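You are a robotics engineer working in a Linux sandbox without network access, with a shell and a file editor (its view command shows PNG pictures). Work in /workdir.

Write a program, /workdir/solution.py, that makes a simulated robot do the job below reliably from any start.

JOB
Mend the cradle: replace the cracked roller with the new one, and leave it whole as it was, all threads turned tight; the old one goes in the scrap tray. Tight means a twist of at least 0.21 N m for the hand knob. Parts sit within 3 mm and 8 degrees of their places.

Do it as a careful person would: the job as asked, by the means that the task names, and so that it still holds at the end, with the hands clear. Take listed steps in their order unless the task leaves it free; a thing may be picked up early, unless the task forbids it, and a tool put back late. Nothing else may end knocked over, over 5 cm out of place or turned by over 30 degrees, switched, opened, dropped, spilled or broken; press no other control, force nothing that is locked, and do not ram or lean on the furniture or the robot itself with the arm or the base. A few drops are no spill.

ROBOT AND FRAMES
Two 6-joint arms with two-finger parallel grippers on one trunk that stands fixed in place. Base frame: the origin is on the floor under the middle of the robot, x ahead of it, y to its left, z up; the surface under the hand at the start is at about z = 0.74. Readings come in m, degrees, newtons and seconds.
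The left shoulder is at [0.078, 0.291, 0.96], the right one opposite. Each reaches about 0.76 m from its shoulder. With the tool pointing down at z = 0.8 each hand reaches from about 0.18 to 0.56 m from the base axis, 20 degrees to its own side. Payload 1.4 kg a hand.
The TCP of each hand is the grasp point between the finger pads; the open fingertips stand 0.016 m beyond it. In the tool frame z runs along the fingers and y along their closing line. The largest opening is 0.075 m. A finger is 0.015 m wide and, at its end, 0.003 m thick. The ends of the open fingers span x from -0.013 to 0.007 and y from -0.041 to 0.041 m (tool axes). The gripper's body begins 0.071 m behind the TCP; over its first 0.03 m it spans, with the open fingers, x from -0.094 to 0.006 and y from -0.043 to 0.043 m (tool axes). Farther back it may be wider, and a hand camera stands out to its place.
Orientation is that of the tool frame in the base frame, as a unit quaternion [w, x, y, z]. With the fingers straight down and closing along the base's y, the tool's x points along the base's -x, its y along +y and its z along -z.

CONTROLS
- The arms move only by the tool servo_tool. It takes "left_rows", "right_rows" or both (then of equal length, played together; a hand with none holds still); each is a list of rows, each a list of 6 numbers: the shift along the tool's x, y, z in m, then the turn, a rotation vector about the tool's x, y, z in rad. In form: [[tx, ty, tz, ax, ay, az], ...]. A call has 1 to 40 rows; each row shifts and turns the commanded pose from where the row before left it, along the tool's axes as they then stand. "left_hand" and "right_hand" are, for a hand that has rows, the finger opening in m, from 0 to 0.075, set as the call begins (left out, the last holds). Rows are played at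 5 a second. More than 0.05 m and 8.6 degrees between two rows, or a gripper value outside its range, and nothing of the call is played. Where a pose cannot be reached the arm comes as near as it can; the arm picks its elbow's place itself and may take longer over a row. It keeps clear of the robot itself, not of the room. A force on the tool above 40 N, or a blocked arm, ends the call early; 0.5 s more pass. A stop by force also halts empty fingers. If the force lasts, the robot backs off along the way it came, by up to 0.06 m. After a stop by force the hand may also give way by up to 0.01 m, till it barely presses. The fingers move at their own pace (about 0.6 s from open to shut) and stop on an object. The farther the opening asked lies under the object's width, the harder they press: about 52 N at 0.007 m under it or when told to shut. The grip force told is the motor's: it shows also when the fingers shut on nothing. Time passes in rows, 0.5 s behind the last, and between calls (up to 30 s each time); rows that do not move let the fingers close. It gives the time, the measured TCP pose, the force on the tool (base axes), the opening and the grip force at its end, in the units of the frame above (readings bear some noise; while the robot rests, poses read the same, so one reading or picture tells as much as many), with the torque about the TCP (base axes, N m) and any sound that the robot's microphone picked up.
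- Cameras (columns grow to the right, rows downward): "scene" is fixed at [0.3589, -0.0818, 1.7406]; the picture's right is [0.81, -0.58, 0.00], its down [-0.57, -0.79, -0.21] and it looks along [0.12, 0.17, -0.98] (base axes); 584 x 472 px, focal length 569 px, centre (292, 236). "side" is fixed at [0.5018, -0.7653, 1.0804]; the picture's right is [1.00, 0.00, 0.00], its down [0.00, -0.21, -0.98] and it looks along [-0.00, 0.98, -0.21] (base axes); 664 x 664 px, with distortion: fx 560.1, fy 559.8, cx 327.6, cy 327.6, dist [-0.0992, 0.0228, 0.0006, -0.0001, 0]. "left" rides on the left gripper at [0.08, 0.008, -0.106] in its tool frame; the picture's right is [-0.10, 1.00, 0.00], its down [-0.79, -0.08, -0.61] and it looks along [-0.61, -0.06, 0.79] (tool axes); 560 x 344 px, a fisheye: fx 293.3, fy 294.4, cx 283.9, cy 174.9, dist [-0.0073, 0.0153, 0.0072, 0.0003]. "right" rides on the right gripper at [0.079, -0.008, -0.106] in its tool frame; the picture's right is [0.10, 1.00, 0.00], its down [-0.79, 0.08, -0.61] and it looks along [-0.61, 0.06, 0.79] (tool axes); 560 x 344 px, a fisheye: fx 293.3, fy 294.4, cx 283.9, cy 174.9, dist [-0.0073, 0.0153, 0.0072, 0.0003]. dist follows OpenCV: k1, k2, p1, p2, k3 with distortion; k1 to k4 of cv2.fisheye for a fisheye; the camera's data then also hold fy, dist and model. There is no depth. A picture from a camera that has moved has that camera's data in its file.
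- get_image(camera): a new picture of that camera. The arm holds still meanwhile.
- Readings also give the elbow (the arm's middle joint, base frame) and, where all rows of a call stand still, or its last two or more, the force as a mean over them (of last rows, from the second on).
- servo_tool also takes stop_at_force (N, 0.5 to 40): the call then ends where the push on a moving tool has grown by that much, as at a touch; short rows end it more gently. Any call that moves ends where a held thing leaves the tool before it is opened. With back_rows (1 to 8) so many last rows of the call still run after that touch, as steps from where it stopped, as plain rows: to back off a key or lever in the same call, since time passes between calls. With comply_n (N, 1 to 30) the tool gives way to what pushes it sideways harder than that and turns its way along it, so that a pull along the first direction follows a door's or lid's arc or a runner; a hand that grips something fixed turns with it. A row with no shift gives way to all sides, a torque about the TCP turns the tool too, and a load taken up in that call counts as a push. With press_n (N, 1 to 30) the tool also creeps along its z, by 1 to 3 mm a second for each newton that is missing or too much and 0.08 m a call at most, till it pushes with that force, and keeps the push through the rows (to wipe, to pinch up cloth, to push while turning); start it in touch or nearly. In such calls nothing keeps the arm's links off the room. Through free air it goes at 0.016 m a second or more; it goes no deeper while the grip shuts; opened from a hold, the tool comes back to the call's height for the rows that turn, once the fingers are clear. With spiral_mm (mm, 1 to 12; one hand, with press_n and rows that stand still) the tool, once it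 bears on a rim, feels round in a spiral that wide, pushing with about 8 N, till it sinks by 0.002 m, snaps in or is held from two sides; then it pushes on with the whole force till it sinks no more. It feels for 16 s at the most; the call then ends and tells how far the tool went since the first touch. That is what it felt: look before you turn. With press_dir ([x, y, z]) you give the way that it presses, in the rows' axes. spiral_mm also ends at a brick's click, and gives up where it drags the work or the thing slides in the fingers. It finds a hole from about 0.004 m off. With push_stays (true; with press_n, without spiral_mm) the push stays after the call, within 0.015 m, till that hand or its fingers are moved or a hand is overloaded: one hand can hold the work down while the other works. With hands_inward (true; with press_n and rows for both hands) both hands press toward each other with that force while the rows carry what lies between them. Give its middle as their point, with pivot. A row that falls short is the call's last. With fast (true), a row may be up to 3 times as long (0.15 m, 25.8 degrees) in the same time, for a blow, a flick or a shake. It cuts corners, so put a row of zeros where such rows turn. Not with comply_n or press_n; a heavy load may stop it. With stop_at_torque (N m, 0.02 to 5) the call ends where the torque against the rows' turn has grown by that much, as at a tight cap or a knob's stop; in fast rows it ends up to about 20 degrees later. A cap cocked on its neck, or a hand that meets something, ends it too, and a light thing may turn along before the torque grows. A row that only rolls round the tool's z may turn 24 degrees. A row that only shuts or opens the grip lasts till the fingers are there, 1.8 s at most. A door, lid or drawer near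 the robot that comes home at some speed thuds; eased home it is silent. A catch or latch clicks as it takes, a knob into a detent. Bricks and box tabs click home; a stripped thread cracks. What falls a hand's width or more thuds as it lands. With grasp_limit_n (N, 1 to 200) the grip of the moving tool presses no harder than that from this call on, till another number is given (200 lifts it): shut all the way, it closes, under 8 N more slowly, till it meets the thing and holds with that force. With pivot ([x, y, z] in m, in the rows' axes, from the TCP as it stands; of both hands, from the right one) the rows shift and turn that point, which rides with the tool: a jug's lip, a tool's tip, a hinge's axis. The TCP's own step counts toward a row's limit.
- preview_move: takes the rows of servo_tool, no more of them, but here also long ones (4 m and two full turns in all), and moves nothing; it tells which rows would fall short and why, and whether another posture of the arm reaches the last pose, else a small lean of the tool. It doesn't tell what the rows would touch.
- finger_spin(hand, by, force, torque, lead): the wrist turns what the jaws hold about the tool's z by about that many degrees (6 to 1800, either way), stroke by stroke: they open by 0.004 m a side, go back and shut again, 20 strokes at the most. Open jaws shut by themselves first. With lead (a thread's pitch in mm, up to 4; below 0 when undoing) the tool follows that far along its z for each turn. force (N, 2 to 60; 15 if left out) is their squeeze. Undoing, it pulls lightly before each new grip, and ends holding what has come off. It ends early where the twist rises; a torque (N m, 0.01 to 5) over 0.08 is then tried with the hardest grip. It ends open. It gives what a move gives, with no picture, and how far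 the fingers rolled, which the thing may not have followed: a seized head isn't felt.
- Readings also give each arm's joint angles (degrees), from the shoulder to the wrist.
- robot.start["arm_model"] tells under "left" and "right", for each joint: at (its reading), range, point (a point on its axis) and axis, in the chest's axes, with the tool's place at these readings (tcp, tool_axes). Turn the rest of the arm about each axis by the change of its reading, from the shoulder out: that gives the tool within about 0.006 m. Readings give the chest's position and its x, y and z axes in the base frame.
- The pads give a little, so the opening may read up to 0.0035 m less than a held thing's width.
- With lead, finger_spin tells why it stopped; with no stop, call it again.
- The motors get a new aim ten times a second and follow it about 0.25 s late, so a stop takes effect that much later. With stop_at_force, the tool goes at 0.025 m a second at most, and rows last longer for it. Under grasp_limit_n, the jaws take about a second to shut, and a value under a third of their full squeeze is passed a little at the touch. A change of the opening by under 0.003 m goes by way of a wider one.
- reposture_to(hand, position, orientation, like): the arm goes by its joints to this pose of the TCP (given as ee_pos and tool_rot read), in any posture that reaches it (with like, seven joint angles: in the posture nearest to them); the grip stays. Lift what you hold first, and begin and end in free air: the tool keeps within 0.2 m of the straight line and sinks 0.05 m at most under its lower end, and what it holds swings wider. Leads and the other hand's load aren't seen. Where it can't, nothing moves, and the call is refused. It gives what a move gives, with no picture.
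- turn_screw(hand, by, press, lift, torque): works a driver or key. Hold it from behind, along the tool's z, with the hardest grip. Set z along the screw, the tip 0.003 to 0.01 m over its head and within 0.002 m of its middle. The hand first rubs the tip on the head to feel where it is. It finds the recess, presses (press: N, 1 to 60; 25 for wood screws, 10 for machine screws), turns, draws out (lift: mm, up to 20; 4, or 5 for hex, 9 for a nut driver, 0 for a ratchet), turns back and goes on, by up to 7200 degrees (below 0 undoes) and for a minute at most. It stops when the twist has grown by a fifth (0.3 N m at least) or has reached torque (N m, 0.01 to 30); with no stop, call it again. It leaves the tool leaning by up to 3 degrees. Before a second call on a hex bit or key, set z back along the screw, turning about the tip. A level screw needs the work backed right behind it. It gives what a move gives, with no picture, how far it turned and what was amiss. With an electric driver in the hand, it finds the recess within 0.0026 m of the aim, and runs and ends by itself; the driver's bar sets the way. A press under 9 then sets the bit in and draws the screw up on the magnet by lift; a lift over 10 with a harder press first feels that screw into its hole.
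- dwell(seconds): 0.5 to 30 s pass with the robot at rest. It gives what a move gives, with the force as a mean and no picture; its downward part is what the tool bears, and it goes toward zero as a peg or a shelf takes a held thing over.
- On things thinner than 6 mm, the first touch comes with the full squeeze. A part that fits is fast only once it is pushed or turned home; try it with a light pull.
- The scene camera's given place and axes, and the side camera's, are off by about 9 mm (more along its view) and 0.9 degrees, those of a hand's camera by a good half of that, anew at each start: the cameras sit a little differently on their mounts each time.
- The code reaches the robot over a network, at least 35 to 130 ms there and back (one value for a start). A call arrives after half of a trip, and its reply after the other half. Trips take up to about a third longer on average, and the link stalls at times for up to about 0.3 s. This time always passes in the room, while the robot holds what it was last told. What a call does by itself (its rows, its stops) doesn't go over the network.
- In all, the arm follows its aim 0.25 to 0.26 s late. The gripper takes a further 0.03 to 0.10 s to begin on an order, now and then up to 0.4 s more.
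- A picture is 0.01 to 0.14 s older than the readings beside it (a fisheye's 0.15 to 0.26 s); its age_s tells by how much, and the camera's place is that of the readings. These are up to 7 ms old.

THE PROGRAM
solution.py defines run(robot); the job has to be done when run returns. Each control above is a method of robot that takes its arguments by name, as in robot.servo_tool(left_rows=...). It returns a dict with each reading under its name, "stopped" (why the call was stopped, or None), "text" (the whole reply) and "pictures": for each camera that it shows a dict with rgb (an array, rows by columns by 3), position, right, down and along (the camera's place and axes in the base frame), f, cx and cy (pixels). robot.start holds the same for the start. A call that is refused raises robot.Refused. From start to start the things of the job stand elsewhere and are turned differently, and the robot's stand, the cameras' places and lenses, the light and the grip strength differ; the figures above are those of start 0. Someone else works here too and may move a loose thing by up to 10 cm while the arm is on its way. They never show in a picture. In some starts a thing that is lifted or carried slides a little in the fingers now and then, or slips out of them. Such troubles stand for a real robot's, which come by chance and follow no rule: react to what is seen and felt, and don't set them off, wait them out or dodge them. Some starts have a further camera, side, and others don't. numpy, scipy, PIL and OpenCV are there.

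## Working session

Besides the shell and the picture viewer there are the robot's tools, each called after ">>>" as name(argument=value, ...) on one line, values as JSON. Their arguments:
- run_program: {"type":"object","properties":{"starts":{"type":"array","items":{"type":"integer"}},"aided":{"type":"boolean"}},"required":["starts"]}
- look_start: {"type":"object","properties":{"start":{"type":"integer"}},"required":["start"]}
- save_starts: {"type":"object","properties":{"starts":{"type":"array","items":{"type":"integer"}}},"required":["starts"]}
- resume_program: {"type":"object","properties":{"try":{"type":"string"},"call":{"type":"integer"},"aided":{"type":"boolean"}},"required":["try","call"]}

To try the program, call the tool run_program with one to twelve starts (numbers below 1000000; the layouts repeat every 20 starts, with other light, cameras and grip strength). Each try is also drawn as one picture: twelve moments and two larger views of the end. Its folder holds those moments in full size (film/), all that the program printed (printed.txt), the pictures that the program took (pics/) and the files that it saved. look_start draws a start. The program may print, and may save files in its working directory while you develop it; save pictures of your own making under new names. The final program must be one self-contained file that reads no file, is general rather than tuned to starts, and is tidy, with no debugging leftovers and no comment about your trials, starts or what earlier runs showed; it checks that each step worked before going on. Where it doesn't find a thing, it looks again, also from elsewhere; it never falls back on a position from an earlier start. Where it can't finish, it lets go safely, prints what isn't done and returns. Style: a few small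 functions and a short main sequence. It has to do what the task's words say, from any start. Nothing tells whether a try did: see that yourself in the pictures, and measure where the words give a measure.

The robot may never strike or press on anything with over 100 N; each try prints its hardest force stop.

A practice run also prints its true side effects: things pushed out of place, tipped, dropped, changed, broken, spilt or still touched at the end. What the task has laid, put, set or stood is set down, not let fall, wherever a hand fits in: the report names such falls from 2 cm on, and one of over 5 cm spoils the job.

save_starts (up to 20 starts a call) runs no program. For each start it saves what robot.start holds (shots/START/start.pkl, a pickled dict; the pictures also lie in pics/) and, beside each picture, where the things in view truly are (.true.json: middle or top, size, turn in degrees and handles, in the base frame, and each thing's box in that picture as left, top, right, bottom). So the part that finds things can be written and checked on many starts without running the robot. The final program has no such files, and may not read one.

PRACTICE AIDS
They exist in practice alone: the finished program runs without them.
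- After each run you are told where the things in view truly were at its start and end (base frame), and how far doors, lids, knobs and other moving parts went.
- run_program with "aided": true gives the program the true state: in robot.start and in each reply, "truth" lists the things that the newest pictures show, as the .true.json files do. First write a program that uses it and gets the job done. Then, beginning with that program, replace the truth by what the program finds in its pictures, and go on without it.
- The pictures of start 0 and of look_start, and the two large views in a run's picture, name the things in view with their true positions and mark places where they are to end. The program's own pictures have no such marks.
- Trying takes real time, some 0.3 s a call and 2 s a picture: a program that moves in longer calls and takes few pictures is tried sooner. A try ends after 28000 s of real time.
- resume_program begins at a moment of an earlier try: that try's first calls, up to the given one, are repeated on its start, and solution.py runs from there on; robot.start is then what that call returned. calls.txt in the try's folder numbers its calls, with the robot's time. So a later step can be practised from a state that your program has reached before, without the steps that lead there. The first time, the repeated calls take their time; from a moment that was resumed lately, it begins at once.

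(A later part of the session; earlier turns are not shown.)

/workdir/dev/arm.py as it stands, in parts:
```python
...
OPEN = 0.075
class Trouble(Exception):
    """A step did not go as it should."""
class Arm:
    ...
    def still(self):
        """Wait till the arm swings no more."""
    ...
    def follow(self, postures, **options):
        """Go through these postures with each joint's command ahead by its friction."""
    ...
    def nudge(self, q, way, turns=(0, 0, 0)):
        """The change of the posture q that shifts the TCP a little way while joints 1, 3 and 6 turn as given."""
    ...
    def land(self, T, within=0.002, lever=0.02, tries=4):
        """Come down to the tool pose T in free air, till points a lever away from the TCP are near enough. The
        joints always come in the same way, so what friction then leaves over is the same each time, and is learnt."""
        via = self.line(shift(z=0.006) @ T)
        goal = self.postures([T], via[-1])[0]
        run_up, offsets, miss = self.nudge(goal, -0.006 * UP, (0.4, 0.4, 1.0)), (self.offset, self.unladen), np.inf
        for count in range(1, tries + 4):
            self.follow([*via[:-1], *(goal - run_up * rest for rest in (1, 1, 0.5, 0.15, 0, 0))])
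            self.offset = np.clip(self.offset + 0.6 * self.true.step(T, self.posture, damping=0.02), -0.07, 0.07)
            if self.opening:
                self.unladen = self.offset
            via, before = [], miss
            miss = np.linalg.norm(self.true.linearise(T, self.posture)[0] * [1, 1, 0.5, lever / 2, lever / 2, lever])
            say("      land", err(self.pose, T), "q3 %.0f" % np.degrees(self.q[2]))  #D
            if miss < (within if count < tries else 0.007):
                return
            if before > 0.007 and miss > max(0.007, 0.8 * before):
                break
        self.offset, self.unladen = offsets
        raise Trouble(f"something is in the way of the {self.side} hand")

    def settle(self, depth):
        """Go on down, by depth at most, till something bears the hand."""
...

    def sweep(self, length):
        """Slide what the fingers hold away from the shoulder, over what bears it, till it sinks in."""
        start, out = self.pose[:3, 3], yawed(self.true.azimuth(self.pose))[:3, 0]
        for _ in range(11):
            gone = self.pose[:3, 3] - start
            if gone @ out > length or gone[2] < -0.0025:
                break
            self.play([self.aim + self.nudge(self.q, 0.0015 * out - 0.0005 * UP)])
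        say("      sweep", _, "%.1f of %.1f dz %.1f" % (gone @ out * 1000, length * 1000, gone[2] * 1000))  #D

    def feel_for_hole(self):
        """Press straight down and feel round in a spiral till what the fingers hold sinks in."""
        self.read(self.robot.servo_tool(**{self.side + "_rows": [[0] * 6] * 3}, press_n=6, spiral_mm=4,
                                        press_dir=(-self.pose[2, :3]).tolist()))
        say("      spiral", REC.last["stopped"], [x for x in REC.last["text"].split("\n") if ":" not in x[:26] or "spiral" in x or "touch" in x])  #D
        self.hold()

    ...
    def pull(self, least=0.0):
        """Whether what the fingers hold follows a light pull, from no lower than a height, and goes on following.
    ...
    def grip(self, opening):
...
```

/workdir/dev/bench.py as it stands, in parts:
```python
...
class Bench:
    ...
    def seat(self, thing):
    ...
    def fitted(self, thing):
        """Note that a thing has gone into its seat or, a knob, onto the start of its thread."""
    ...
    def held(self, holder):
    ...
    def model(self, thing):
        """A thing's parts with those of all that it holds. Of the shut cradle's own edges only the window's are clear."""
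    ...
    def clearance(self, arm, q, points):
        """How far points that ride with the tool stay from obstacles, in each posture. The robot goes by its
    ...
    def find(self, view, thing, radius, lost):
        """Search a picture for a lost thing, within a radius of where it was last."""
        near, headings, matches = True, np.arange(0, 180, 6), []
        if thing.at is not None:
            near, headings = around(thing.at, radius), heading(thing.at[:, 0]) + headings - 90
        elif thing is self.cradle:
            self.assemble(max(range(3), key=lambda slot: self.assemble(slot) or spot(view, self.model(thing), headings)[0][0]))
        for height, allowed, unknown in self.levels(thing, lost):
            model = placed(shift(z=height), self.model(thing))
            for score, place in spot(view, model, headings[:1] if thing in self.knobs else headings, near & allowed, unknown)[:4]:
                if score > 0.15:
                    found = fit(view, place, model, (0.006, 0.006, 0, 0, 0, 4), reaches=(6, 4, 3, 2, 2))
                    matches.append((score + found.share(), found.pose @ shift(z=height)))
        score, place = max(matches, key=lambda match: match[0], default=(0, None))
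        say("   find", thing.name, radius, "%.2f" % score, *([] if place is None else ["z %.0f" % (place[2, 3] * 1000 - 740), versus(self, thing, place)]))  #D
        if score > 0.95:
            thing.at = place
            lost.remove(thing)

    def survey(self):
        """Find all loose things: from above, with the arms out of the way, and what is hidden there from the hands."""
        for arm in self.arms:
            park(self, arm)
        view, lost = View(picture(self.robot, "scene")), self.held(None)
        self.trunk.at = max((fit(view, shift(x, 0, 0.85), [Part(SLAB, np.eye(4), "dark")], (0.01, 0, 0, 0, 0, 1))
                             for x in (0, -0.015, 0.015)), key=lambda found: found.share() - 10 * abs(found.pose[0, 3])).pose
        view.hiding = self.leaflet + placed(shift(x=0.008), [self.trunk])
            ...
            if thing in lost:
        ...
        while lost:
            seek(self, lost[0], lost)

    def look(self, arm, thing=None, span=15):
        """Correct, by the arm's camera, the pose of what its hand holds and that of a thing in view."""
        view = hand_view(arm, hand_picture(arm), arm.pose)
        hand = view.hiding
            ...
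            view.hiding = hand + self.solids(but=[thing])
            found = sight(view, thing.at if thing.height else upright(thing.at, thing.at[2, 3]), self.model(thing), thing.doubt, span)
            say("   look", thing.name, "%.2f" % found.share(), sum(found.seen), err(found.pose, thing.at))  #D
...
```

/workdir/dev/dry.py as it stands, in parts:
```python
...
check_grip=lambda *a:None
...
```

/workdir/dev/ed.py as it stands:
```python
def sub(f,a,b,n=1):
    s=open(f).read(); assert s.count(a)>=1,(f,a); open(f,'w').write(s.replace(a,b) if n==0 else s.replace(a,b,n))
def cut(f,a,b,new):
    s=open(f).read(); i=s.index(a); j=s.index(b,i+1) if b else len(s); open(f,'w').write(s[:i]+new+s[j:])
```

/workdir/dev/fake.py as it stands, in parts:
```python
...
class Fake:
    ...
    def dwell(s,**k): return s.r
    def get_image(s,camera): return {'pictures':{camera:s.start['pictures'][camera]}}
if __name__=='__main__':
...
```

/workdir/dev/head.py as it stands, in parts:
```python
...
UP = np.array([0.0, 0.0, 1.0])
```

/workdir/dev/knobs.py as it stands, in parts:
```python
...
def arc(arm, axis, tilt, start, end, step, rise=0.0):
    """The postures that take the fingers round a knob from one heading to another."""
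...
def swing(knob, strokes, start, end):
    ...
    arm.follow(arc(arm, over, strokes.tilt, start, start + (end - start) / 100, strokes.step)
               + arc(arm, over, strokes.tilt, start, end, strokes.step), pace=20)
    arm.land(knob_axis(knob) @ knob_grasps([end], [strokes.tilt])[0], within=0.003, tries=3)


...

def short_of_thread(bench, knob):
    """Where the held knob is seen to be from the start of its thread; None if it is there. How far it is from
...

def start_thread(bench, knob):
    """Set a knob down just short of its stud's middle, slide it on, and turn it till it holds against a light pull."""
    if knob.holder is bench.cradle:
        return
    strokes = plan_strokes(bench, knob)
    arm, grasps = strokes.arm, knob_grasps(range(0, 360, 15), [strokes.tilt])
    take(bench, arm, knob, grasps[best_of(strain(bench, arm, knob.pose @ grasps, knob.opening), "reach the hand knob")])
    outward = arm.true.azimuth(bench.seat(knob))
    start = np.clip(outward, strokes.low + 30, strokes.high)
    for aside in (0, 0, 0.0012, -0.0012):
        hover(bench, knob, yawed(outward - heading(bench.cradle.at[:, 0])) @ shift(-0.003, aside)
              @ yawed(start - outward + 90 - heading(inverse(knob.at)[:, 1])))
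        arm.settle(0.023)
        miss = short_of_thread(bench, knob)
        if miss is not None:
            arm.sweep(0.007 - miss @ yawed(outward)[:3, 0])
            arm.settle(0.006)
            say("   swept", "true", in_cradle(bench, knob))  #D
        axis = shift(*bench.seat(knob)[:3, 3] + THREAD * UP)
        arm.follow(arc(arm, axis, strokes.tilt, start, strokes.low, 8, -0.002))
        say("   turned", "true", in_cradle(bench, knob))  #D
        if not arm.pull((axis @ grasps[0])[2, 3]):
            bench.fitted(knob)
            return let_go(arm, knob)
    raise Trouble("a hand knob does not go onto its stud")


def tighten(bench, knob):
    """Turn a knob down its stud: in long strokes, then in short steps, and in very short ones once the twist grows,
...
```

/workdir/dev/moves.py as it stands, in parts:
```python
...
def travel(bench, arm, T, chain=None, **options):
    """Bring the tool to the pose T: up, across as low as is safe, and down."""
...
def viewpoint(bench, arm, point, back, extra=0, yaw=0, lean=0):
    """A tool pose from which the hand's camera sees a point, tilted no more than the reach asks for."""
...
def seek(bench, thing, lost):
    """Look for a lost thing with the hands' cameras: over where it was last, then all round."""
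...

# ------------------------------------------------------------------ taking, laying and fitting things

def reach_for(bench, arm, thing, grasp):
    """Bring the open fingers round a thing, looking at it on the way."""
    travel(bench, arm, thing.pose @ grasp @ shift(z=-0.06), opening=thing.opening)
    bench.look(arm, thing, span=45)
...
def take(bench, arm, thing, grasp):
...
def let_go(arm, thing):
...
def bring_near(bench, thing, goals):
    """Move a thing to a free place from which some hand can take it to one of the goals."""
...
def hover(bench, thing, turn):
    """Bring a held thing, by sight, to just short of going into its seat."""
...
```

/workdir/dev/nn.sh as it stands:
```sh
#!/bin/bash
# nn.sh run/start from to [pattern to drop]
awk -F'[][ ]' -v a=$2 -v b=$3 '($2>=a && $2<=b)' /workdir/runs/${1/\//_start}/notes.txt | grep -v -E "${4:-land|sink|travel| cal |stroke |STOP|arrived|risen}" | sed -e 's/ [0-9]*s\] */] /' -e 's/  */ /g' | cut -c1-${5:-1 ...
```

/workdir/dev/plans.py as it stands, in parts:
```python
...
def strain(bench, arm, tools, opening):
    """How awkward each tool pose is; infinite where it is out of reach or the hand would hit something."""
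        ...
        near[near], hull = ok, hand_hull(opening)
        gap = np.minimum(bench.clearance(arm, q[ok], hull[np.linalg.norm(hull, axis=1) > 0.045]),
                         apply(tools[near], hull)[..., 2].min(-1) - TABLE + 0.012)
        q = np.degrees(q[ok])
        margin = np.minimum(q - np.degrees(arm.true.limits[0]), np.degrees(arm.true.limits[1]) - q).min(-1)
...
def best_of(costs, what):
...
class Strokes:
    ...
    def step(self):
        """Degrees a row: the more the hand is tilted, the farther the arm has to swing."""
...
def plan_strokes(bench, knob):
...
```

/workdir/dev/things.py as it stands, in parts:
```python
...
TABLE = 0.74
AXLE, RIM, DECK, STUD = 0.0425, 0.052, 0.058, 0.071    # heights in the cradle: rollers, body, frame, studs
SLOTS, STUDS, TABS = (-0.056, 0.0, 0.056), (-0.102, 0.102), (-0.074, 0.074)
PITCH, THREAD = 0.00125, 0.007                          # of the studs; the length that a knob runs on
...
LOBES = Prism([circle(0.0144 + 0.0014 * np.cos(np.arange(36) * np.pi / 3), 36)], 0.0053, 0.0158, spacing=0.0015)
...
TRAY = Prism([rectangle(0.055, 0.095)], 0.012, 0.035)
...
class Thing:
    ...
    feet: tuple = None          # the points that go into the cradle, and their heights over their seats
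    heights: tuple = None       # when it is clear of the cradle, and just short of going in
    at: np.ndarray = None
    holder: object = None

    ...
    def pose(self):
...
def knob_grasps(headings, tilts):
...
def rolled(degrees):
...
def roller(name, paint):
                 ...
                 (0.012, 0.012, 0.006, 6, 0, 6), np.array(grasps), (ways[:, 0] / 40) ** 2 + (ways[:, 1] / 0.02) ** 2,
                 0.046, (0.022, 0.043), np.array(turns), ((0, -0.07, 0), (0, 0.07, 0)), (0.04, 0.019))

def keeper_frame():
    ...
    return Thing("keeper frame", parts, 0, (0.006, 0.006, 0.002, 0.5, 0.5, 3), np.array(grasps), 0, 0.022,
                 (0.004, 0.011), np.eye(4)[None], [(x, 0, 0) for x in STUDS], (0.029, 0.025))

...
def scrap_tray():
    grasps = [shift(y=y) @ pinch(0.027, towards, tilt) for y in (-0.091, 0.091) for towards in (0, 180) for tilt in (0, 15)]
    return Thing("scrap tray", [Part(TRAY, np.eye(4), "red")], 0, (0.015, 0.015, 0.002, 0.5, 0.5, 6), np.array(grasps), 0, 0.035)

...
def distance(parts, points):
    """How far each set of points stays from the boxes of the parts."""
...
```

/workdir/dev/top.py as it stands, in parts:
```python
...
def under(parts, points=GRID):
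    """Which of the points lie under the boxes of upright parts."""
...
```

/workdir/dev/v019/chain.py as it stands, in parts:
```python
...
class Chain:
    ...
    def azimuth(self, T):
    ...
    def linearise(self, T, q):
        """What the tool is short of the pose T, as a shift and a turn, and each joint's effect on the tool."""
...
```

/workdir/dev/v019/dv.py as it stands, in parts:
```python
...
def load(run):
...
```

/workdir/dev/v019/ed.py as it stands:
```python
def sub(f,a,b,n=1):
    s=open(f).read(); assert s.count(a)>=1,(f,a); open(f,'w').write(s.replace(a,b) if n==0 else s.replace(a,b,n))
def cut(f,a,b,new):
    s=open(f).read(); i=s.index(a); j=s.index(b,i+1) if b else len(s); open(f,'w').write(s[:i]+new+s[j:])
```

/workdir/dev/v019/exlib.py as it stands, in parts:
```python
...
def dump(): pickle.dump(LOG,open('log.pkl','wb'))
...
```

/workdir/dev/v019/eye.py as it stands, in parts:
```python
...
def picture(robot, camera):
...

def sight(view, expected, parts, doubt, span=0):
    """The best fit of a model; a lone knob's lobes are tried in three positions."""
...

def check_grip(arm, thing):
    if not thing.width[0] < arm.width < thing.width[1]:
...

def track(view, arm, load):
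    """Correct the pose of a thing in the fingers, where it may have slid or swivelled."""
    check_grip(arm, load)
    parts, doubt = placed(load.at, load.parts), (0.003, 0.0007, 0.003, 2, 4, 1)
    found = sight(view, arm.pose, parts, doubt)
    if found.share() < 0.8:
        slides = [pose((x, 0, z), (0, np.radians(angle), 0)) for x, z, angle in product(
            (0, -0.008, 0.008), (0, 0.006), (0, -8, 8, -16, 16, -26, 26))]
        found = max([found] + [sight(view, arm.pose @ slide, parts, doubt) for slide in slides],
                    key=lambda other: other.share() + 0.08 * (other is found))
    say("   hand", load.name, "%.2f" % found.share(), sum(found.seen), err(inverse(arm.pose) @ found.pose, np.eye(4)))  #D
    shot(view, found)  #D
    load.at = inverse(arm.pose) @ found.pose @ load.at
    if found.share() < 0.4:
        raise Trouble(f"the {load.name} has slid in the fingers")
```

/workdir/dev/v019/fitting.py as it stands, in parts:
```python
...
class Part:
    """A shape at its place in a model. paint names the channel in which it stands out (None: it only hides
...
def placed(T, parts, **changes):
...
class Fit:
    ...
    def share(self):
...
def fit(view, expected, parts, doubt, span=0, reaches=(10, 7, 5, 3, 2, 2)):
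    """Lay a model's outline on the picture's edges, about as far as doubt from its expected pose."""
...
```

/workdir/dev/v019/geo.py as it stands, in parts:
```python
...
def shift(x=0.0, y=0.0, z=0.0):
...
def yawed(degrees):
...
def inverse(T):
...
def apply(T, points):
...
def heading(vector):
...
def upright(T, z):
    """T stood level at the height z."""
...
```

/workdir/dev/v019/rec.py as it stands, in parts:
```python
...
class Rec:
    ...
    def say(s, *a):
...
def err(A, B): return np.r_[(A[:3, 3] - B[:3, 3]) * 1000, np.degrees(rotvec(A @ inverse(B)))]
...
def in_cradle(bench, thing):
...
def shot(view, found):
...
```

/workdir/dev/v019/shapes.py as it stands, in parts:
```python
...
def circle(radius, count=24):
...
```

```bash
cd /workdir/dev && mkdir -p v020 && cp *.py v020/ && python - <<'E'
from ed import *
# A: tray hides nothing
sub('things.py','[Part(TRAY, np.eye(4), "red")]','[Part(TRAY, np.eye(4), "red", solid=False)]')
# B/E: other poses to try
sub('things.py','''    heights: tuple = None       # when it is clear of the cradle, and just short of going in
''','''    heights: tuple = None       # when it is clear of the cradle, and just short of going in
    guesses: list = ()          # other poses to try where it does not fit a picture
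''')
sub('things.py','''np.array(turns), ((0, -0.07, 0), (0, 0.07, 0)), (0.04, 0.019))''','''np.array(turns), ((0, -0.07, 0), (0, 0.07, 0)), (0.04, 0.019),
                 [pose((0, 0, z), (np.radians(pitch), 0, 0)) for z in (0, -0.012, 0.012) for pitch in range(-26, 27, 13)])''')
sub('things.py','''[(x, 0, 0) for x in STUDS], (0.029, 0.025))''','''[(x, 0, 0) for x in STUDS], (0.029, 0.025),
                 [shift(*xy) for xy in circle(0.009, 8)])''')
cut('eye.py','def sight(','def check_grip','''def sight(view, expected, parts, doubt, guesses=(), span=0):
    """The best fit of a model; where it is poor, the guesses are tried too. A lone knob's lobes may stand anyhow."""
    def best(T):
        return max((fit(view, T, [replace(part, at=part.at @ yawed(phase)) for part in parts], doubt, span)
                    for phase in ((0, 20, 40) if parts[0].shape is LOBES else (0,))), key=Fit.share)

    first = best(expected)
    others = [best(expected @ guess) for guess in guesses if first.share() < 0.8]
    return max([first, *others], key=lambda found: found.share() + 0.08 * (found is first))


''')
cut('eye.py','def track(',None,'''def track(view, arm, load):
    """Correct the pose of a thing in the fingers, where it may have slid or swivelled. Of a knob, only a shift
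    across the line of sight shows clearly."""
    check_grip(arm, load)
    axes, doubt, slides = np.eye(4), (0.003, 0.0007, 0.003, 2, 4, 1), [
        pose((x, 0, z), (0, np.radians(angle), 0))
        for x, z, angle in product((0, -0.008, 0.008), (0, 0.006), (0, -8, 8, -16, 16, -26, 26))]
    if load.parts[0].shape is LOBES:
        axes, doubt, slides = shift(z=0.012) @ rolled(-34), (0.003, 0.0007, 0.0003, 0.5, 0.5, 0.5), ()
    found = sight(view, arm.pose @ axes, placed(inverse(axes) @ load.at, load.parts), doubt, slides)
    say("   hand", load.name, "%.2f" % found.share(), sum(found.seen), err(inverse(arm.pose) @ found.pose @ inverse(axes), np.eye(4)))  #D
    shot(view, found)  #D
    if found.share() < 0.3:
        raise Trouble(f"the {load.name} has slid in the fingers")
    load.at = inverse(arm.pose) @ found.pose @ inverse(axes) @ load.at
''')
sub('bench.py','''            found = sight(view, thing.at if thing.height else upright(thing.at, thing.at[2, 3]), self.model(thing), thing.doubt, span)''',
'''            expected = thing.at if thing.height else upright(thing.at, thing.at[2, 3])
            found = sight(view, expected, self.model(thing), thing.doubt, thing.guesses, span)''')
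sub('bench.py','''        if score > 0.95:''','''        if score > (1.35 if thing in self.knobs else 0.95):''')
sub('bench.py','''            seek(self, lost[0], lost)
''','''            seek(self, lost[0], lost)
        for thing in self.held(None):
            if not thing.on_table:
                inspect(self, thing)
''')
sub('moves.py','''# ------------------------------------------------------------------ taking, laying''','''def inspect(bench, thing):
    """Look from close by at a thing that has fallen onto the cradle, where it may lie aslant."""
    for arm in sorted(bench.hands, key=lambda arm: np.linalg.norm(thing.at[:3, 3] - arm.true.points[0])):
        T = viewpoint(bench, arm, thing.at[:3, 3], 0.08)
        if T is not None:
            travel(bench, arm, T, opening=OPEN)
            return bench.look(arm, thing, span=45)


# ------------------------------------------------------------------ taking, laying''')
# C: fingertips
sub('plans.py','''        gap = np.minimum(bench.clearance(arm, q[ok], hull[np.linalg.norm(hull, axis=1) > 0.045]),
                         apply(tools[near], hull)[..., 2].min(-1) - TABLE + 0.012)
''','''        points, tips = apply(tools[near], hull), np.linalg.norm(hull, axis=1) < 0.045
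        gap = np.minimum(bench.clearance(arm, q[ok], hull[~tips]), points[..., 2].min(-1) - TABLE + 0.012)
        for thing in bench.held(None):
            parts = placed(thing.at, thing.parts)
            gap = np.where(under(parts, tools[near][:, :3, 3]), gap, np.minimum(gap, distance(parts, points[:, tips])))
''')
cut('arm.py','''        run_up, offsets, miss =''','''        self.offset, self.unladen = offsets''','''        run_up, offsets, miss = self.nudge(goal, -0.006 * UP, (0.4, 0.4, 1.0)), (self.offset, self.unladen), np.inf
        for count in range(1, tries + 5):
            self.follow([*via[:-1], *(goal - run_up * rest for rest in (1, 1, 0.5, 0.15, 0, 0))])
            self.offset = np.clip(self.offset + 0.6 * self.true.step(T, self.posture, damping=0.02), -0.07, 0.07)
            if self.opening:
                self.unladen = self.offset
            short, rates = self.true.linearise(T, self.posture)
            via, before, miss = [], miss, np.linalg.norm(short * [1, 1, 0.5, lever / 2, lever / 2, lever])
            say("      land", err(self.pose, T), "q3 %.0f" % np.degrees(self.q[2]))  #D
            if miss < within or count >= tries and max(miss, -short[2]) < 0.007:
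                return
            if miss > max(0.01, 1.3 * before) or (offsets[0] - self.offset) @ rates[:, 2] > 0.017:
                break
''')
# D: knob
cut('arm.py','    def sweep(','    def feel_for_hole','')
cut('knobs.py','def short_of_thread','def tighten','''def start_thread(bench, knob):
    """Set a knob on its stud and turn it, till it holds against a light pull. How far it is from the camera is
    the least sure, so it is tried nearer and farther."""
    if knob.holder is bench.cradle:
        return
    strokes = plan_strokes(bench, knob)
    arm, grasps = strokes.arm, knob_grasps(range(0, 360, 15), [strokes.tilt])
    if strain(bench, arm, knob.pose @ grasps, knob.opening).min() > 8:
        bring_near(bench, knob, bench.seat(knob)[None])
    take(bench, arm, knob, grasps[best_of(strain(bench, arm, knob.pose @ grasps, knob.opening), "reach the hand knob")])
    outward = arm.true.azimuth(bench.seat(knob))
    start = np.clip(outward, strokes.low + 30, strokes.high)
    for farther in (0.0007, 0.003, -0.0015, 0.0007, 0.005, -0.004):
        hover(bench, knob, yawed(outward - heading(bench.cradle.at[:, 0])) @ shift(farther)
              @ yawed(start - outward + 90 - heading(inverse(knob.at)[:, 1])))
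        arm.settle(0.023)
        axis = shift(*bench.seat(knob)[:3, 3] + THREAD * UP)
        picture(arm.robot, arm.side)  #D
        say("   down", (knob.pose - axis)[:3, 3] * 1000, "true", in_cradle(bench, knob))  #D
        arm.follow(arc(arm, axis, strokes.tilt, start, strokes.low, 8, -0.002))
        say("   turned", "true", in_cradle(bench, knob))  #D
        if not arm.pull((axis @ grasps[0])[2, 3]):
            bench.fitted(knob)
            return let_go(arm, knob)
    raise Trouble("a hand knob does not go onto its stud")


''')
sub('knobs.py','''            return let_go(arm, knob)
    raise Trouble("a hand knob does not get tight")''','''            if knob.at[2, 3] > DECK + 2 * PITCH:
                raise Trouble("a hand knob jams on its stud")
            return let_go(arm, knob)
    raise Trouble("a hand knob does not get tight")''')
sub('moves.py','''    reach_for(bench, arm, thing, grasp)
    arm.grip(0)''','''    reach_for(bench, arm, thing, grasp)
    grasp = grasp @ shift(*(inverse(thing.pose @ grasp) @ arm.pose)[:3, 3] * [1, 0, 1])
    arm.grip(0)''')
E
sed -i '/picture(arm.robot, arm.side)  #D/d' knobs.py; ./mk.sh; python lint.py u; cat dry.py
```

```text
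unused ['glob', 'os', 'run']
# planner dry run: real scene picture, kinematic arms, no hand looks
import sys,time,os
exec(open('/workdir/dev/fake.py').read().split("if __name__")[0])
S=pickle.load(open('/workdir/dev/parked.pkl','rb'))
def grid(ims,cols,name='/workdir/v/a.png'):
    while len(ims)%cols: ims.append(ims[0]*0)
    cv2.imwrite(name,np.vstack([np.hstack(ims[i:i+cols]) for i in range(0,len(ims),cols)]))
_sv=Bench.survey
Bench.survey=lambda b:_sv(b) if b.cradle.at is None else None
Bench.look=lambda *a,**k:None
calibrate=lambda b,a:True
check_grip=lambda *a:None
Arm.settle=lambda s,d:s.follow(s.line(shift(z=-.012)@s.pose))
Arm.land=lambda s,T,*a,**k:s.follow(s.line(T))
Arm.pull=lambda a,h=0:bool(sys._getframe(1).f_code.co_name=='unscrew')
tighten=lambda b,k:None
def insert(b,t,turn,*a):
    hover(b,t,turn); t.holder.land(b.seat(t)@turn@inverse(t.at))
def attempt(b,step,*a):
    global B; B=b; say('STEP',step.__name__); step(b,*a)
    for t in b.held(None):
        cv2.polylines(IM(),[np.array(cells(apply(t.at,corners(t.parts[:1])[:5]))).T[:,::-1].astype(np.int32)],True,(0,0,255),1)
    return True
def IM():
    global im
    if im is None:
        v=View(F.start['pictures']['scene']); im=np.nan_to_num(v.sample(F.start['pictures']['scene']['rgb'].astype(np.float32),apply(inverse(v.pose),GRID+TABLE*UP)))[...,::-1].astype(np.uint8).copy()
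        im[B.bare]=im[B.bare]*[1,1,.6]
        for p in B.leaflet: cv2.polylines(im,[np.array(cells(apply(p.at,[[-.24,0,0],[.24,0,0],[.24,.3,0],[-.24,.3,0]]))).T[:,::-1].astype(np.int32)],True,(255,0,0),1)
    return im
os.chdir('/tmp'); ims=[]
for i in map(int,sys.argv[2:]):
    F=Fake(i); im=None
    if i in S: F.start['pictures']['scene']=S[i][0]
    t=time.time(); run(F); N=open('notes.txt').read().split('\n')
    if sys.argv[1]=='v': print('\n'.join(N))
    else: print(i,'%.0fs'%(time.time()-t),' '.join(x.split('] ')[1].strip().replace('plan ','').replace('the ','').replace('strokes','S').replace('hand knob','K').replace('keeper frame','F').replace('to its place','').replace('roller','R')+';' for x in N if any(k in x for k in(' plan ','strokes ','direct')) and '] ' in x))
    ims.append(cv2.putText(IM()[::-1,::-1][20:260,60:420].copy(),str(i),(3,14),0,.5,(0,0,255),1))
grid(ims,5 if len(ims)>12 else 4)
```

```bash
cd /workdir/dev && (timeout 560 python dry.py s 0 1 2 3 4 5 6 7 8 9 > /tmp/a1.txt 2>&1 & sleep 1; sed 's#os.chdir(./tmp.)#os.makedirs("/tmp/b",exist_ok=True); os.chdir("/tmp/b")#' dry.py > /tmp/dry2.py; timeout 560 python /tmp/dry2.py s 10 11 12 13 14 15 16 17 18 19 > /tmp/a2.txt 2>&1; wait); cat /tmp/a1.txt /tmp/a2.txt | grep -v mended | sed -e 's/put F aside/Fa/g; s/put K aside/Ka/g; s/turn K/tK/g; s/reach K/rK/g; s/carry /c /g; s/put /p /g; s/ there//g; s/\.0//g;s/  */ /g; s/left/L/g; s/right/R/g' | cut -c1-420
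```

```text
0 18s Fa 3; direct 6.8; reach new R 5; bring new R nearer 5.7; tK 4.9; S L 35 -60 0; Ka 2.4; tK 0; S L 0 -125 55; Ka 1.3; Fa 3; Fa 2.4; c cracked R 0.7; p cracked R 0; c new R 1.1; p new R 0.5; c F 0.9; p F 0.7; tK 0; S L 0 -125 55; rK 0.1; tK 4.9; S L 35 -60 0; rK 1.4;
1 17s Fa 2.3; direct 2.1; tK 2.3; S L 35 -85 35; Ka 2.3; tK 0; S L 0 -125 55; Ka 0.6; Fa 2.3; Fa 2.3; c cracked R 2.4; p cracked R 0.3; c new R 2.5; p new R 1; c F 0; p F 0; tK 0; S L 0 -125 55; rK 0.3; tK 2.3; S L 35 -85 35; rK 1.4;
2 16s Fa 3; direct 4.4; tK 0; S L 0 -125 55; Ka 1.1; tK 2.4; S R 35 -30 90; Ka 2.3; Fa 3; Fa 3; c cracked R 1; p cracked R 0.5; c new R 4.4; p new R 0.8; c F 0.1; p F 0.2; tK 2.4; S R 35 -30 90; rK 1.4; tK 0; S L 0 -125 55; rK 0.1;
3 20s reach scrap tray 0; Fa 3.3; direct 6.7; reach new R 4.8; bring new R nearer 4.9; tK 5.6; S L 35 -55 5; Ka 2.3; tK 0; S L 0 -125 55; Ka 0.7; Fa 3.3; Fa 3; c cracked R 1.9; p cracked R 0; c new R 1.1; p new R 0.5; c F 0.6; p F 0.3; tK 0; S L 0 -125 55; rK 0.1; tK 5.6; S L 35 -55 5; rK 1.4;
4 20s Fa 1.7; direct 3.9; tK 1.2; S L 10 -120 60; Ka 1.3; tK 0; S L 0 -125 55; Ka 0.9; Fa 1.7; Fa 1.7; c cracked R 1.1; p cracked R 0.4; c new R 3.7; p new R 1.1; c F 0; p F 0; tK 0; S L 0 -125 55; rK 0.1; tK 1.2; S L 10 -120 60; rK 0.5;
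5 17s Fa 2.1; direct 5.2; reach new R 2.8; bring new R nearer 5; tK 1.8; S L 20 -90 30; Ka 1.8; tK 0; S L 0 -115 65; Ka 1; Fa 2.1; Fa 2.1; c cracked R 0.7; p cracked R 0; c new R 2.7; p new R 0.7; c F 0; p F 0; tK 0; S L 0 -115 65; rK 0.1; tK 1.8; S L 20 -90 30; rK 0.9;
6 16s Fa 3.4; direct 0.9; tK 0; S R 0 -105 75; Ka 0.7; tK 0; S R 0 -80 100; Ka 0.9; Fa 3.4; Fa 3.4; c cracked R 0.7; p cracked R 0; c new R 1.1; p new R 0.5; c F 1.1; p F 0; tK 0; S R 0 -80 100; rK 0.1; tK 0; S R 0 -105 75; rK 0.1;
7 13s Fa 4; direct 1.8; tK 0; S R 0 -125 55; Ka 1; tK 0; S R 0 -100 80; Ka 0.9; Fa 4; Fa 4; c cracked R 1; p cracked R 0.5; c new R 1.8; p new R 0.5; c F 0; p F 0; tK 0; S R 0 -100 80; rK 0.1; tK 0; S R 0 -125 55; rK 0.1;
Trouble: no hand can p the keeper frame aside
8 6s 
9 19s Fa 5.2; direct 4.3; tK 6.5; S R 35 0 60; Ka 2.3; tK 0; S L 0 -125 55; Ka 0.8; Fa 5.2; Fa 4.7; c cracked R 1.3; p cracked R 0.1; c new R 4.8; p new R 0.8; c F 1.1; p F 0.5; tK 0; S L 0 -125 55; rK 0.1; tK 6.5; S R 35 0 60; rK 1.4;
10 15s Fa 3.7; direct 0.9; tK 0; S R 0 -120 60; Ka 0.8; tK 0; S R 0 -75 105; Ka 0.6; Fa 3.7; Fa 3.8; c cracked R 0.9; p cracked R 0.2; c new R 1.7; p new R 0.9; c F 1.3; p F 0; tK 0; S R 0 -75 105; rK 0.1; tK 0; S R 0 -120 60; rK 0.1;
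11 17s Fa 3.7; direct 1.7; tK 7.2; S L 40 -70 -10; Ka 2.7; tK 0; S L 0 -125 55; Ka 0.6; Fa 3.7; Fa 3.2; c cracked R 1.5; p cracked R 0; c new R 2; p new R 0.8; c F 1.1; p F 0.5; tK 0; S L 0 -125 55; rK 0.1; tK 7.2; S L 40 -70 -10; rK 1.6;
12 18s Fa 2.4; direct 7.3; reach new R 5.8; bring new R nearer 4.4; tK 6.1; S L 35 -60 0; Ka 2.6; tK 0; S L 0 -125 55; Ka 0.6; Fa 2.4; Fa 2; c cracked R 1.8; p cracked R 0; c new R 1.9; p new R 1; c F 0.7; p F 0.4; tK 0; S L 0 -125 55; rK 0.1; tK 6.1; S L 35 -60 0; rK 1.4;
13 15s Fa 3.5; direct 3.4; tK 5.9; S R 45 15 75; Ka 2.6; tK 0; S L 0 -125 55; Ka 0.9; Fa 3.5; Fa 2.6; c cracked R 2; p cracked R 0.8; c new R 3.7; p new R 1.2; c F 1.7; p F 0.9; tK 0; S L 0 -125 55; rK 0.1; tK 5.9; S R 45 15 75; rK 1.8;
Trouble: no hand can p the keeper frame aside
14 7s 
15 19s Fa 4.9; direct 1; tK 0; S R 0 -80 100; Ka 1.5; tK 0; S L 0 -125 55; Ka 1.1; Fa 4.9; Fa 3.6; c cracked R 4.4; p cracked R 3.7; c new R 1.1; p new R 0.5; c F 2.7; p F 1.3; tK 0; S L 0 -125 55; rK 0.1; tK 0; S R 0 -80 100; rK 0.1;
16 13s Fa 4.2; direct 1.3; tK 0; S R 0 -125 55; Ka 0.6; tK 0.2; S R 5 -105 75; Ka 1.1; Fa 4.2; Fa 4.3; c cracked R 0.9; p cracked R 0; c new R 1.3; p new R 0.5; c F 0.2; p F 0; tK 0.2; S R 5 -105 75; rK 0.3; tK 0; S R 0 -125 55; rK 0.1;
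17 18s reach scrap tray 0; Fa 4.8; direct 1.9; tK 2.1; S R 30 -40 80; Ka 2.4; tK 0.2; S R 5 -65 115; Ka 0.8; Fa 4.8; Fa 3.8; c cracked R 4.1; p cracked R 0.4; c new R 2.2; p new R 0.8; c F 2.1; p F 1.1; tK 0.2; S R 5 -65 115; rK 0.3; tK 2.1; S R 30 -40 80; rK 1.2;
18 17s Fa 5.1; direct 2.2; tK 1; S R 10 -55 125; Ka 1.7; tK 0.2; S L 5 -115 65; Ka 0.9; Fa 5.1; Fa 4.6; c cracked R 1; p cracked R 0.5; c new R 3.3; p new R 1.7; c F 1.1; p F 0.5; tK 0.2; S L 5 -115 65; rK 0.3; tK 1; S R 10 -55 125; rK 0.5;
19 14s Fa 3.8; direct 2.1; tK 0; S R 0 -110 70; Ka 0.9; tK 0; S R 0 -90 90; Ka 1.1; Fa 3.8; Fa 3.4; c cracked R 0.9; p cracked R 0; c new R 2.6; p new R 1; c F 1.1; p F 0.5; tK 0; S R 0 -90 90; rK 0.1; tK 0; S R 0 -110 70; rK 0.1;
```

```bash
cd /workdir/dev && python - <<'E'
import pickle
print(sorted(pickle.load(open('parked.pkl','rb'))))
E
python dry.py v 8 14 | cut -c1-150 | grep -v travel | head -30; grep -h "plan put the keeper frame aside" ../runs/020_start8/notes.txt ../runs/019_start8/notes.txt ../runs/016_start14/notes.txt
```

```text
[0, 1, 2, 3, 4, 5, 6, 7, 9, 10, 11, 12, 16, 17, 19]
Trouble: no hand can put the keeper frame aside
[0 0s] STEP get_ready
[3 14s]    find cradle 0.03 1.77 z -0 | truth-me [ 2. -4.] yaw -0 foot 0.740 tilt 0
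[3 14s]    find scrap tray 0.03 1.74 z -0 | truth-me [ 2. -1.] yaw -1 foot 0.740 tilt 0
[3 14s]    find new roller 0.03 1.82 z 23 | truth-me [ 1. -7.] yaw -1 foot 0.740 tilt 0
[3 14s] STEP draw_tray_out
[3 14s] STEP lay_out
[3 14s] Traceback (most recent call last):
  File "<string>", line 1663, in run
  File "<string>", line 1596, in job
  File "/workdir/dev/dry.py", line 20, in attempt
    global B; B=b; say('STEP',step.__name__); step(b,*a)
                                              ~~~~^^^^^^
  File "<string>", line 1486, in lay_out
  File "<string>", line 1064, in plan_aside
  File "<string>", line 1051, in best_of
Trouble: no hand can put the keeper frame aside


Trouble: no hand can put the keeper frame aside
[0 0s] STEP get_ready
[3 12s]    find cradle 0.03 1.76 z 0 | truth-me [-21. -23.] yaw 0 foot 0.740 tilt 0
[3 12s]    find scrap tray 0.03 1.11 z 0 | truth-me [-26. -26.] yaw 1 foot 0.740 tilt 0
[3 12s]    find new roller 0.03 1.28 z 24 | truth-me [-22. -20.] yaw -0 foot 0.740 tilt 0
[3 12s] STEP draw_tray_out
[3 12s] STEP lay_out
[3 12s] Traceback (most recent call last):
  File "<string>", line 1663, in run
  File "<string>", line 1596, in job
  File "/workdir/dev/dry.py", line 20, in attempt
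[43 99s]    plan put the keeper frame aside 2.2
[338 784s]    plan put the keeper frame aside 2.3
[355 815s]    plan put the keeper frame aside 1.9
[30 92s]    plan put the keeper frame aside 1.8
[195 443s]    plan put the keeper frame aside 1.8
[205 461s]    plan put the keeper frame aside 1.9
```

View /workdir/v/a.png

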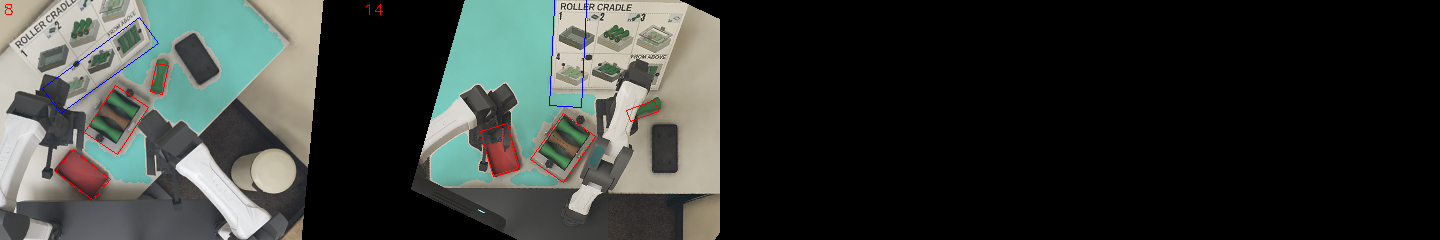

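```bash
cd /workdir/dev && ./nn.sh 020/11 100 136 "travel" 140; python u4.py 020_start11 120 132 0
```

```text
[100] stroke 0.0306 [ 1.21 1.22 0.25 -0.3 -0.14 -0.33] true [ 0.2 -0.4 2. ] yaw 62 tilt 0
[103] land [-1.2 -0.5 -3.02 -0.32 0.28 0.02] q3 35
[105] stroke 0.0293 [-0.65 -0.37 -3.13 -1.03 -0.29 -0.7 ] true [ 0.2 -0.4 2. ] yaw -57 tilt 0
[108] land [ 2.88 -0.04 5.45 0.31 -0.63 0.02] q3 35
[109] land [-0.92 0.24 1.98 0.03 0.32 0.24] q3 35
[111] stroke 0.0302 [-0.64 -0.23 1.39 -0.49 -0.11 -0.6 ] true [ 0.2 -0.4 2. ] yaw 3 tilt 0
[114] land [-0.16 0.5 -3.45 0.17 0.01 -0.07] q3 36
[116] stroke 0.031 [-0.25 0.42 -3.51 -0.63 -0.18 -1.05] true [ 0.2 -0.4 3. ] yaw 62 tilt 0
[119] land [ 0.89 1.21 -3.84 -0.41 -0.24 -0.08] q3 34
[121] stroke 0.0291 [ 0.5 0.87 -3.84 -0.81 -0.45 -0.38] true [ 0.2 -0.4 3. ] yaw -54 tilt 0
[124] land [ 1.42 0.12 -2.01 0.29 -0.21 -0.11] q3 35
[126] stroke 0.0303 [ 0.93 1.57 -1.81 0.17 -0.45 -0.96] true [ 0.2 -0.4 3. ] yaw 6 tilt 0
[129] STOP stopped in row 5 (right hand): the force on the tool passed its limit at 40 N (the readings are from after the stop); the command
[130] short [ 0.89 0.55 1.97 -3.4 1.52 1.23]
[130] TROUBLE the right arm stopped in row 5 (right hand): the force on the tool passed its limit at 40 N (the readings are from after the s
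[130] STEP unscrew
[133] find cradle 0.03 1.80 z 0 | truth-me [ 4. -6.] yaw -1 foot 0.740 tilt 0
[133] find scrap tray 0.03 1.61 z -0 
[133] find new roller 0.03 1.76 z 24 | truth-me [-0. -7.] yaw -0 foot 0.739 tilt 3
[133] plan turn the hand knob 7.2
[133] strokes right 40 -10.0 50.0
120 right 2 {'right_hand': 0} 293.6 [ 35.2  71.   34.6  40.6 117.9  35. ] F [-1.6 -2.2  3.8] w 29.1 | 
121 right 16 {'fast': True} 297.4 [ 26.9  60.9  55.2  22.9  76.2 -20.9] F [-5.7 -2.3 -4. ] w 29.1 | 
122 right 2 {'right_hand': 0.058} 298.6 [ 26.5  61.1  54.6  23.6  74.4 -21.9] F [-3.7 -1.4 -0.3] w 57.7 | 
123 right 17 {'fast': True} 302.7 [ 34.9  69.9  31.5  44.6 116.5  34.3] F [-5.9 -4.2 -0.2] w 57.7 | 
124 right 10 {} 305.3 [ 34.9  70.3  35.4  40.2 116.8  34.9] F [-5.4 -5.1  0.6] w 57.7 | 
125 right 2 {'right_hand': 0} 306.7 [ 34.9  70.5  35.   40.5 116.9  34.9] F [-0.6 -2.   1. ] w 30.3 | 
126 right 15 {'fast': True} 310.3 [ 26.8  60.4  56.1  21.9  75.8 -20. ] F [-3.7 -1.7 -4.3] w 30.3 | 
127 right 2 {'right_hand': 0.058} 311.6 [ 26.7  60.4  54.9  23.8  74.7 -21.6] F [-4.7 -2.  -0.9] w 58.4 | 
128 right 17 {'fast': True} 315.9 [ 34.9  69.   31.9  44.4 116.8  34.8] F [-5.7 -4.2 -0.4] w 58.4 | 
129 right 8 {} 317.4 [ 34.5  70.1  35.   43.1 116.   34.3] F [-3.2 -2.5 -0.8] w 58.4 | 
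130 reposture_to
131 right 7 {} 320.3 [ 34.6  69.2  27.   50.4 115.9  34.2] F [-4.4 -3.2 -0.7] w 58.4 | 
```

```bash
cd /workdir/dev && python - <<'E'
from ed import *
sub('knobs.py','''strokes.step), pace=20)
    arm.land(''','''strokes.step), pace=20)
    arm.still()
    arm.land(''')
import pickle,cv2
S=pickle.load(open('parked.pkl','rb')); print(type(S[0]),len(S[0]),S[0][0].keys())
for i,run in ((8,'020'),(13,'020'),(14,'016'),(15,'020')):
    L=pickle.load(open(f'/workdir/runs/{run}_start{i}/log.pkl','rb'))
    for n,kw,r in L:
        if n=='get_image' and kw['camera']=='scene':
            p=dict(r['pictures']['scene']); p['rgb']=cv2.imdecode(p['rgb'],1); S[i]=(p,r.get('truth')); break
pickle.dump(S,open('parked.pkl','wb'))
E
./mk.sh; python dry.py s 8 14 | cut -c1-200
```

```text
<class 'tuple'> 2 dict_keys(['position', 'right', 'down', 'along', 'f', 'cx', 'cy', 'age_s', 'rgb'])
The cradle is mended.
8 18s put F aside 2.3; direct 3.6; turn K 4.5; S left 30 -60.0 0.0; put K aside 2.1; turn K 0.0; S left 0 -125.0 55.0; put K aside 0.9; put F aside 2.3; put F aside 2.1; carry cracked R  0.7; put crac
The cradle is mended.
14 15s put F aside 3.2; direct 1.4; turn K 0.0; S right 0 -110.0 70.0; put K aside 0.8; turn K 0.1; S right 0 -85.0 95.0; put K aside 1.0; put F aside 3.2; put F aside 3.3; carry cracked R  0.9; put c
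```

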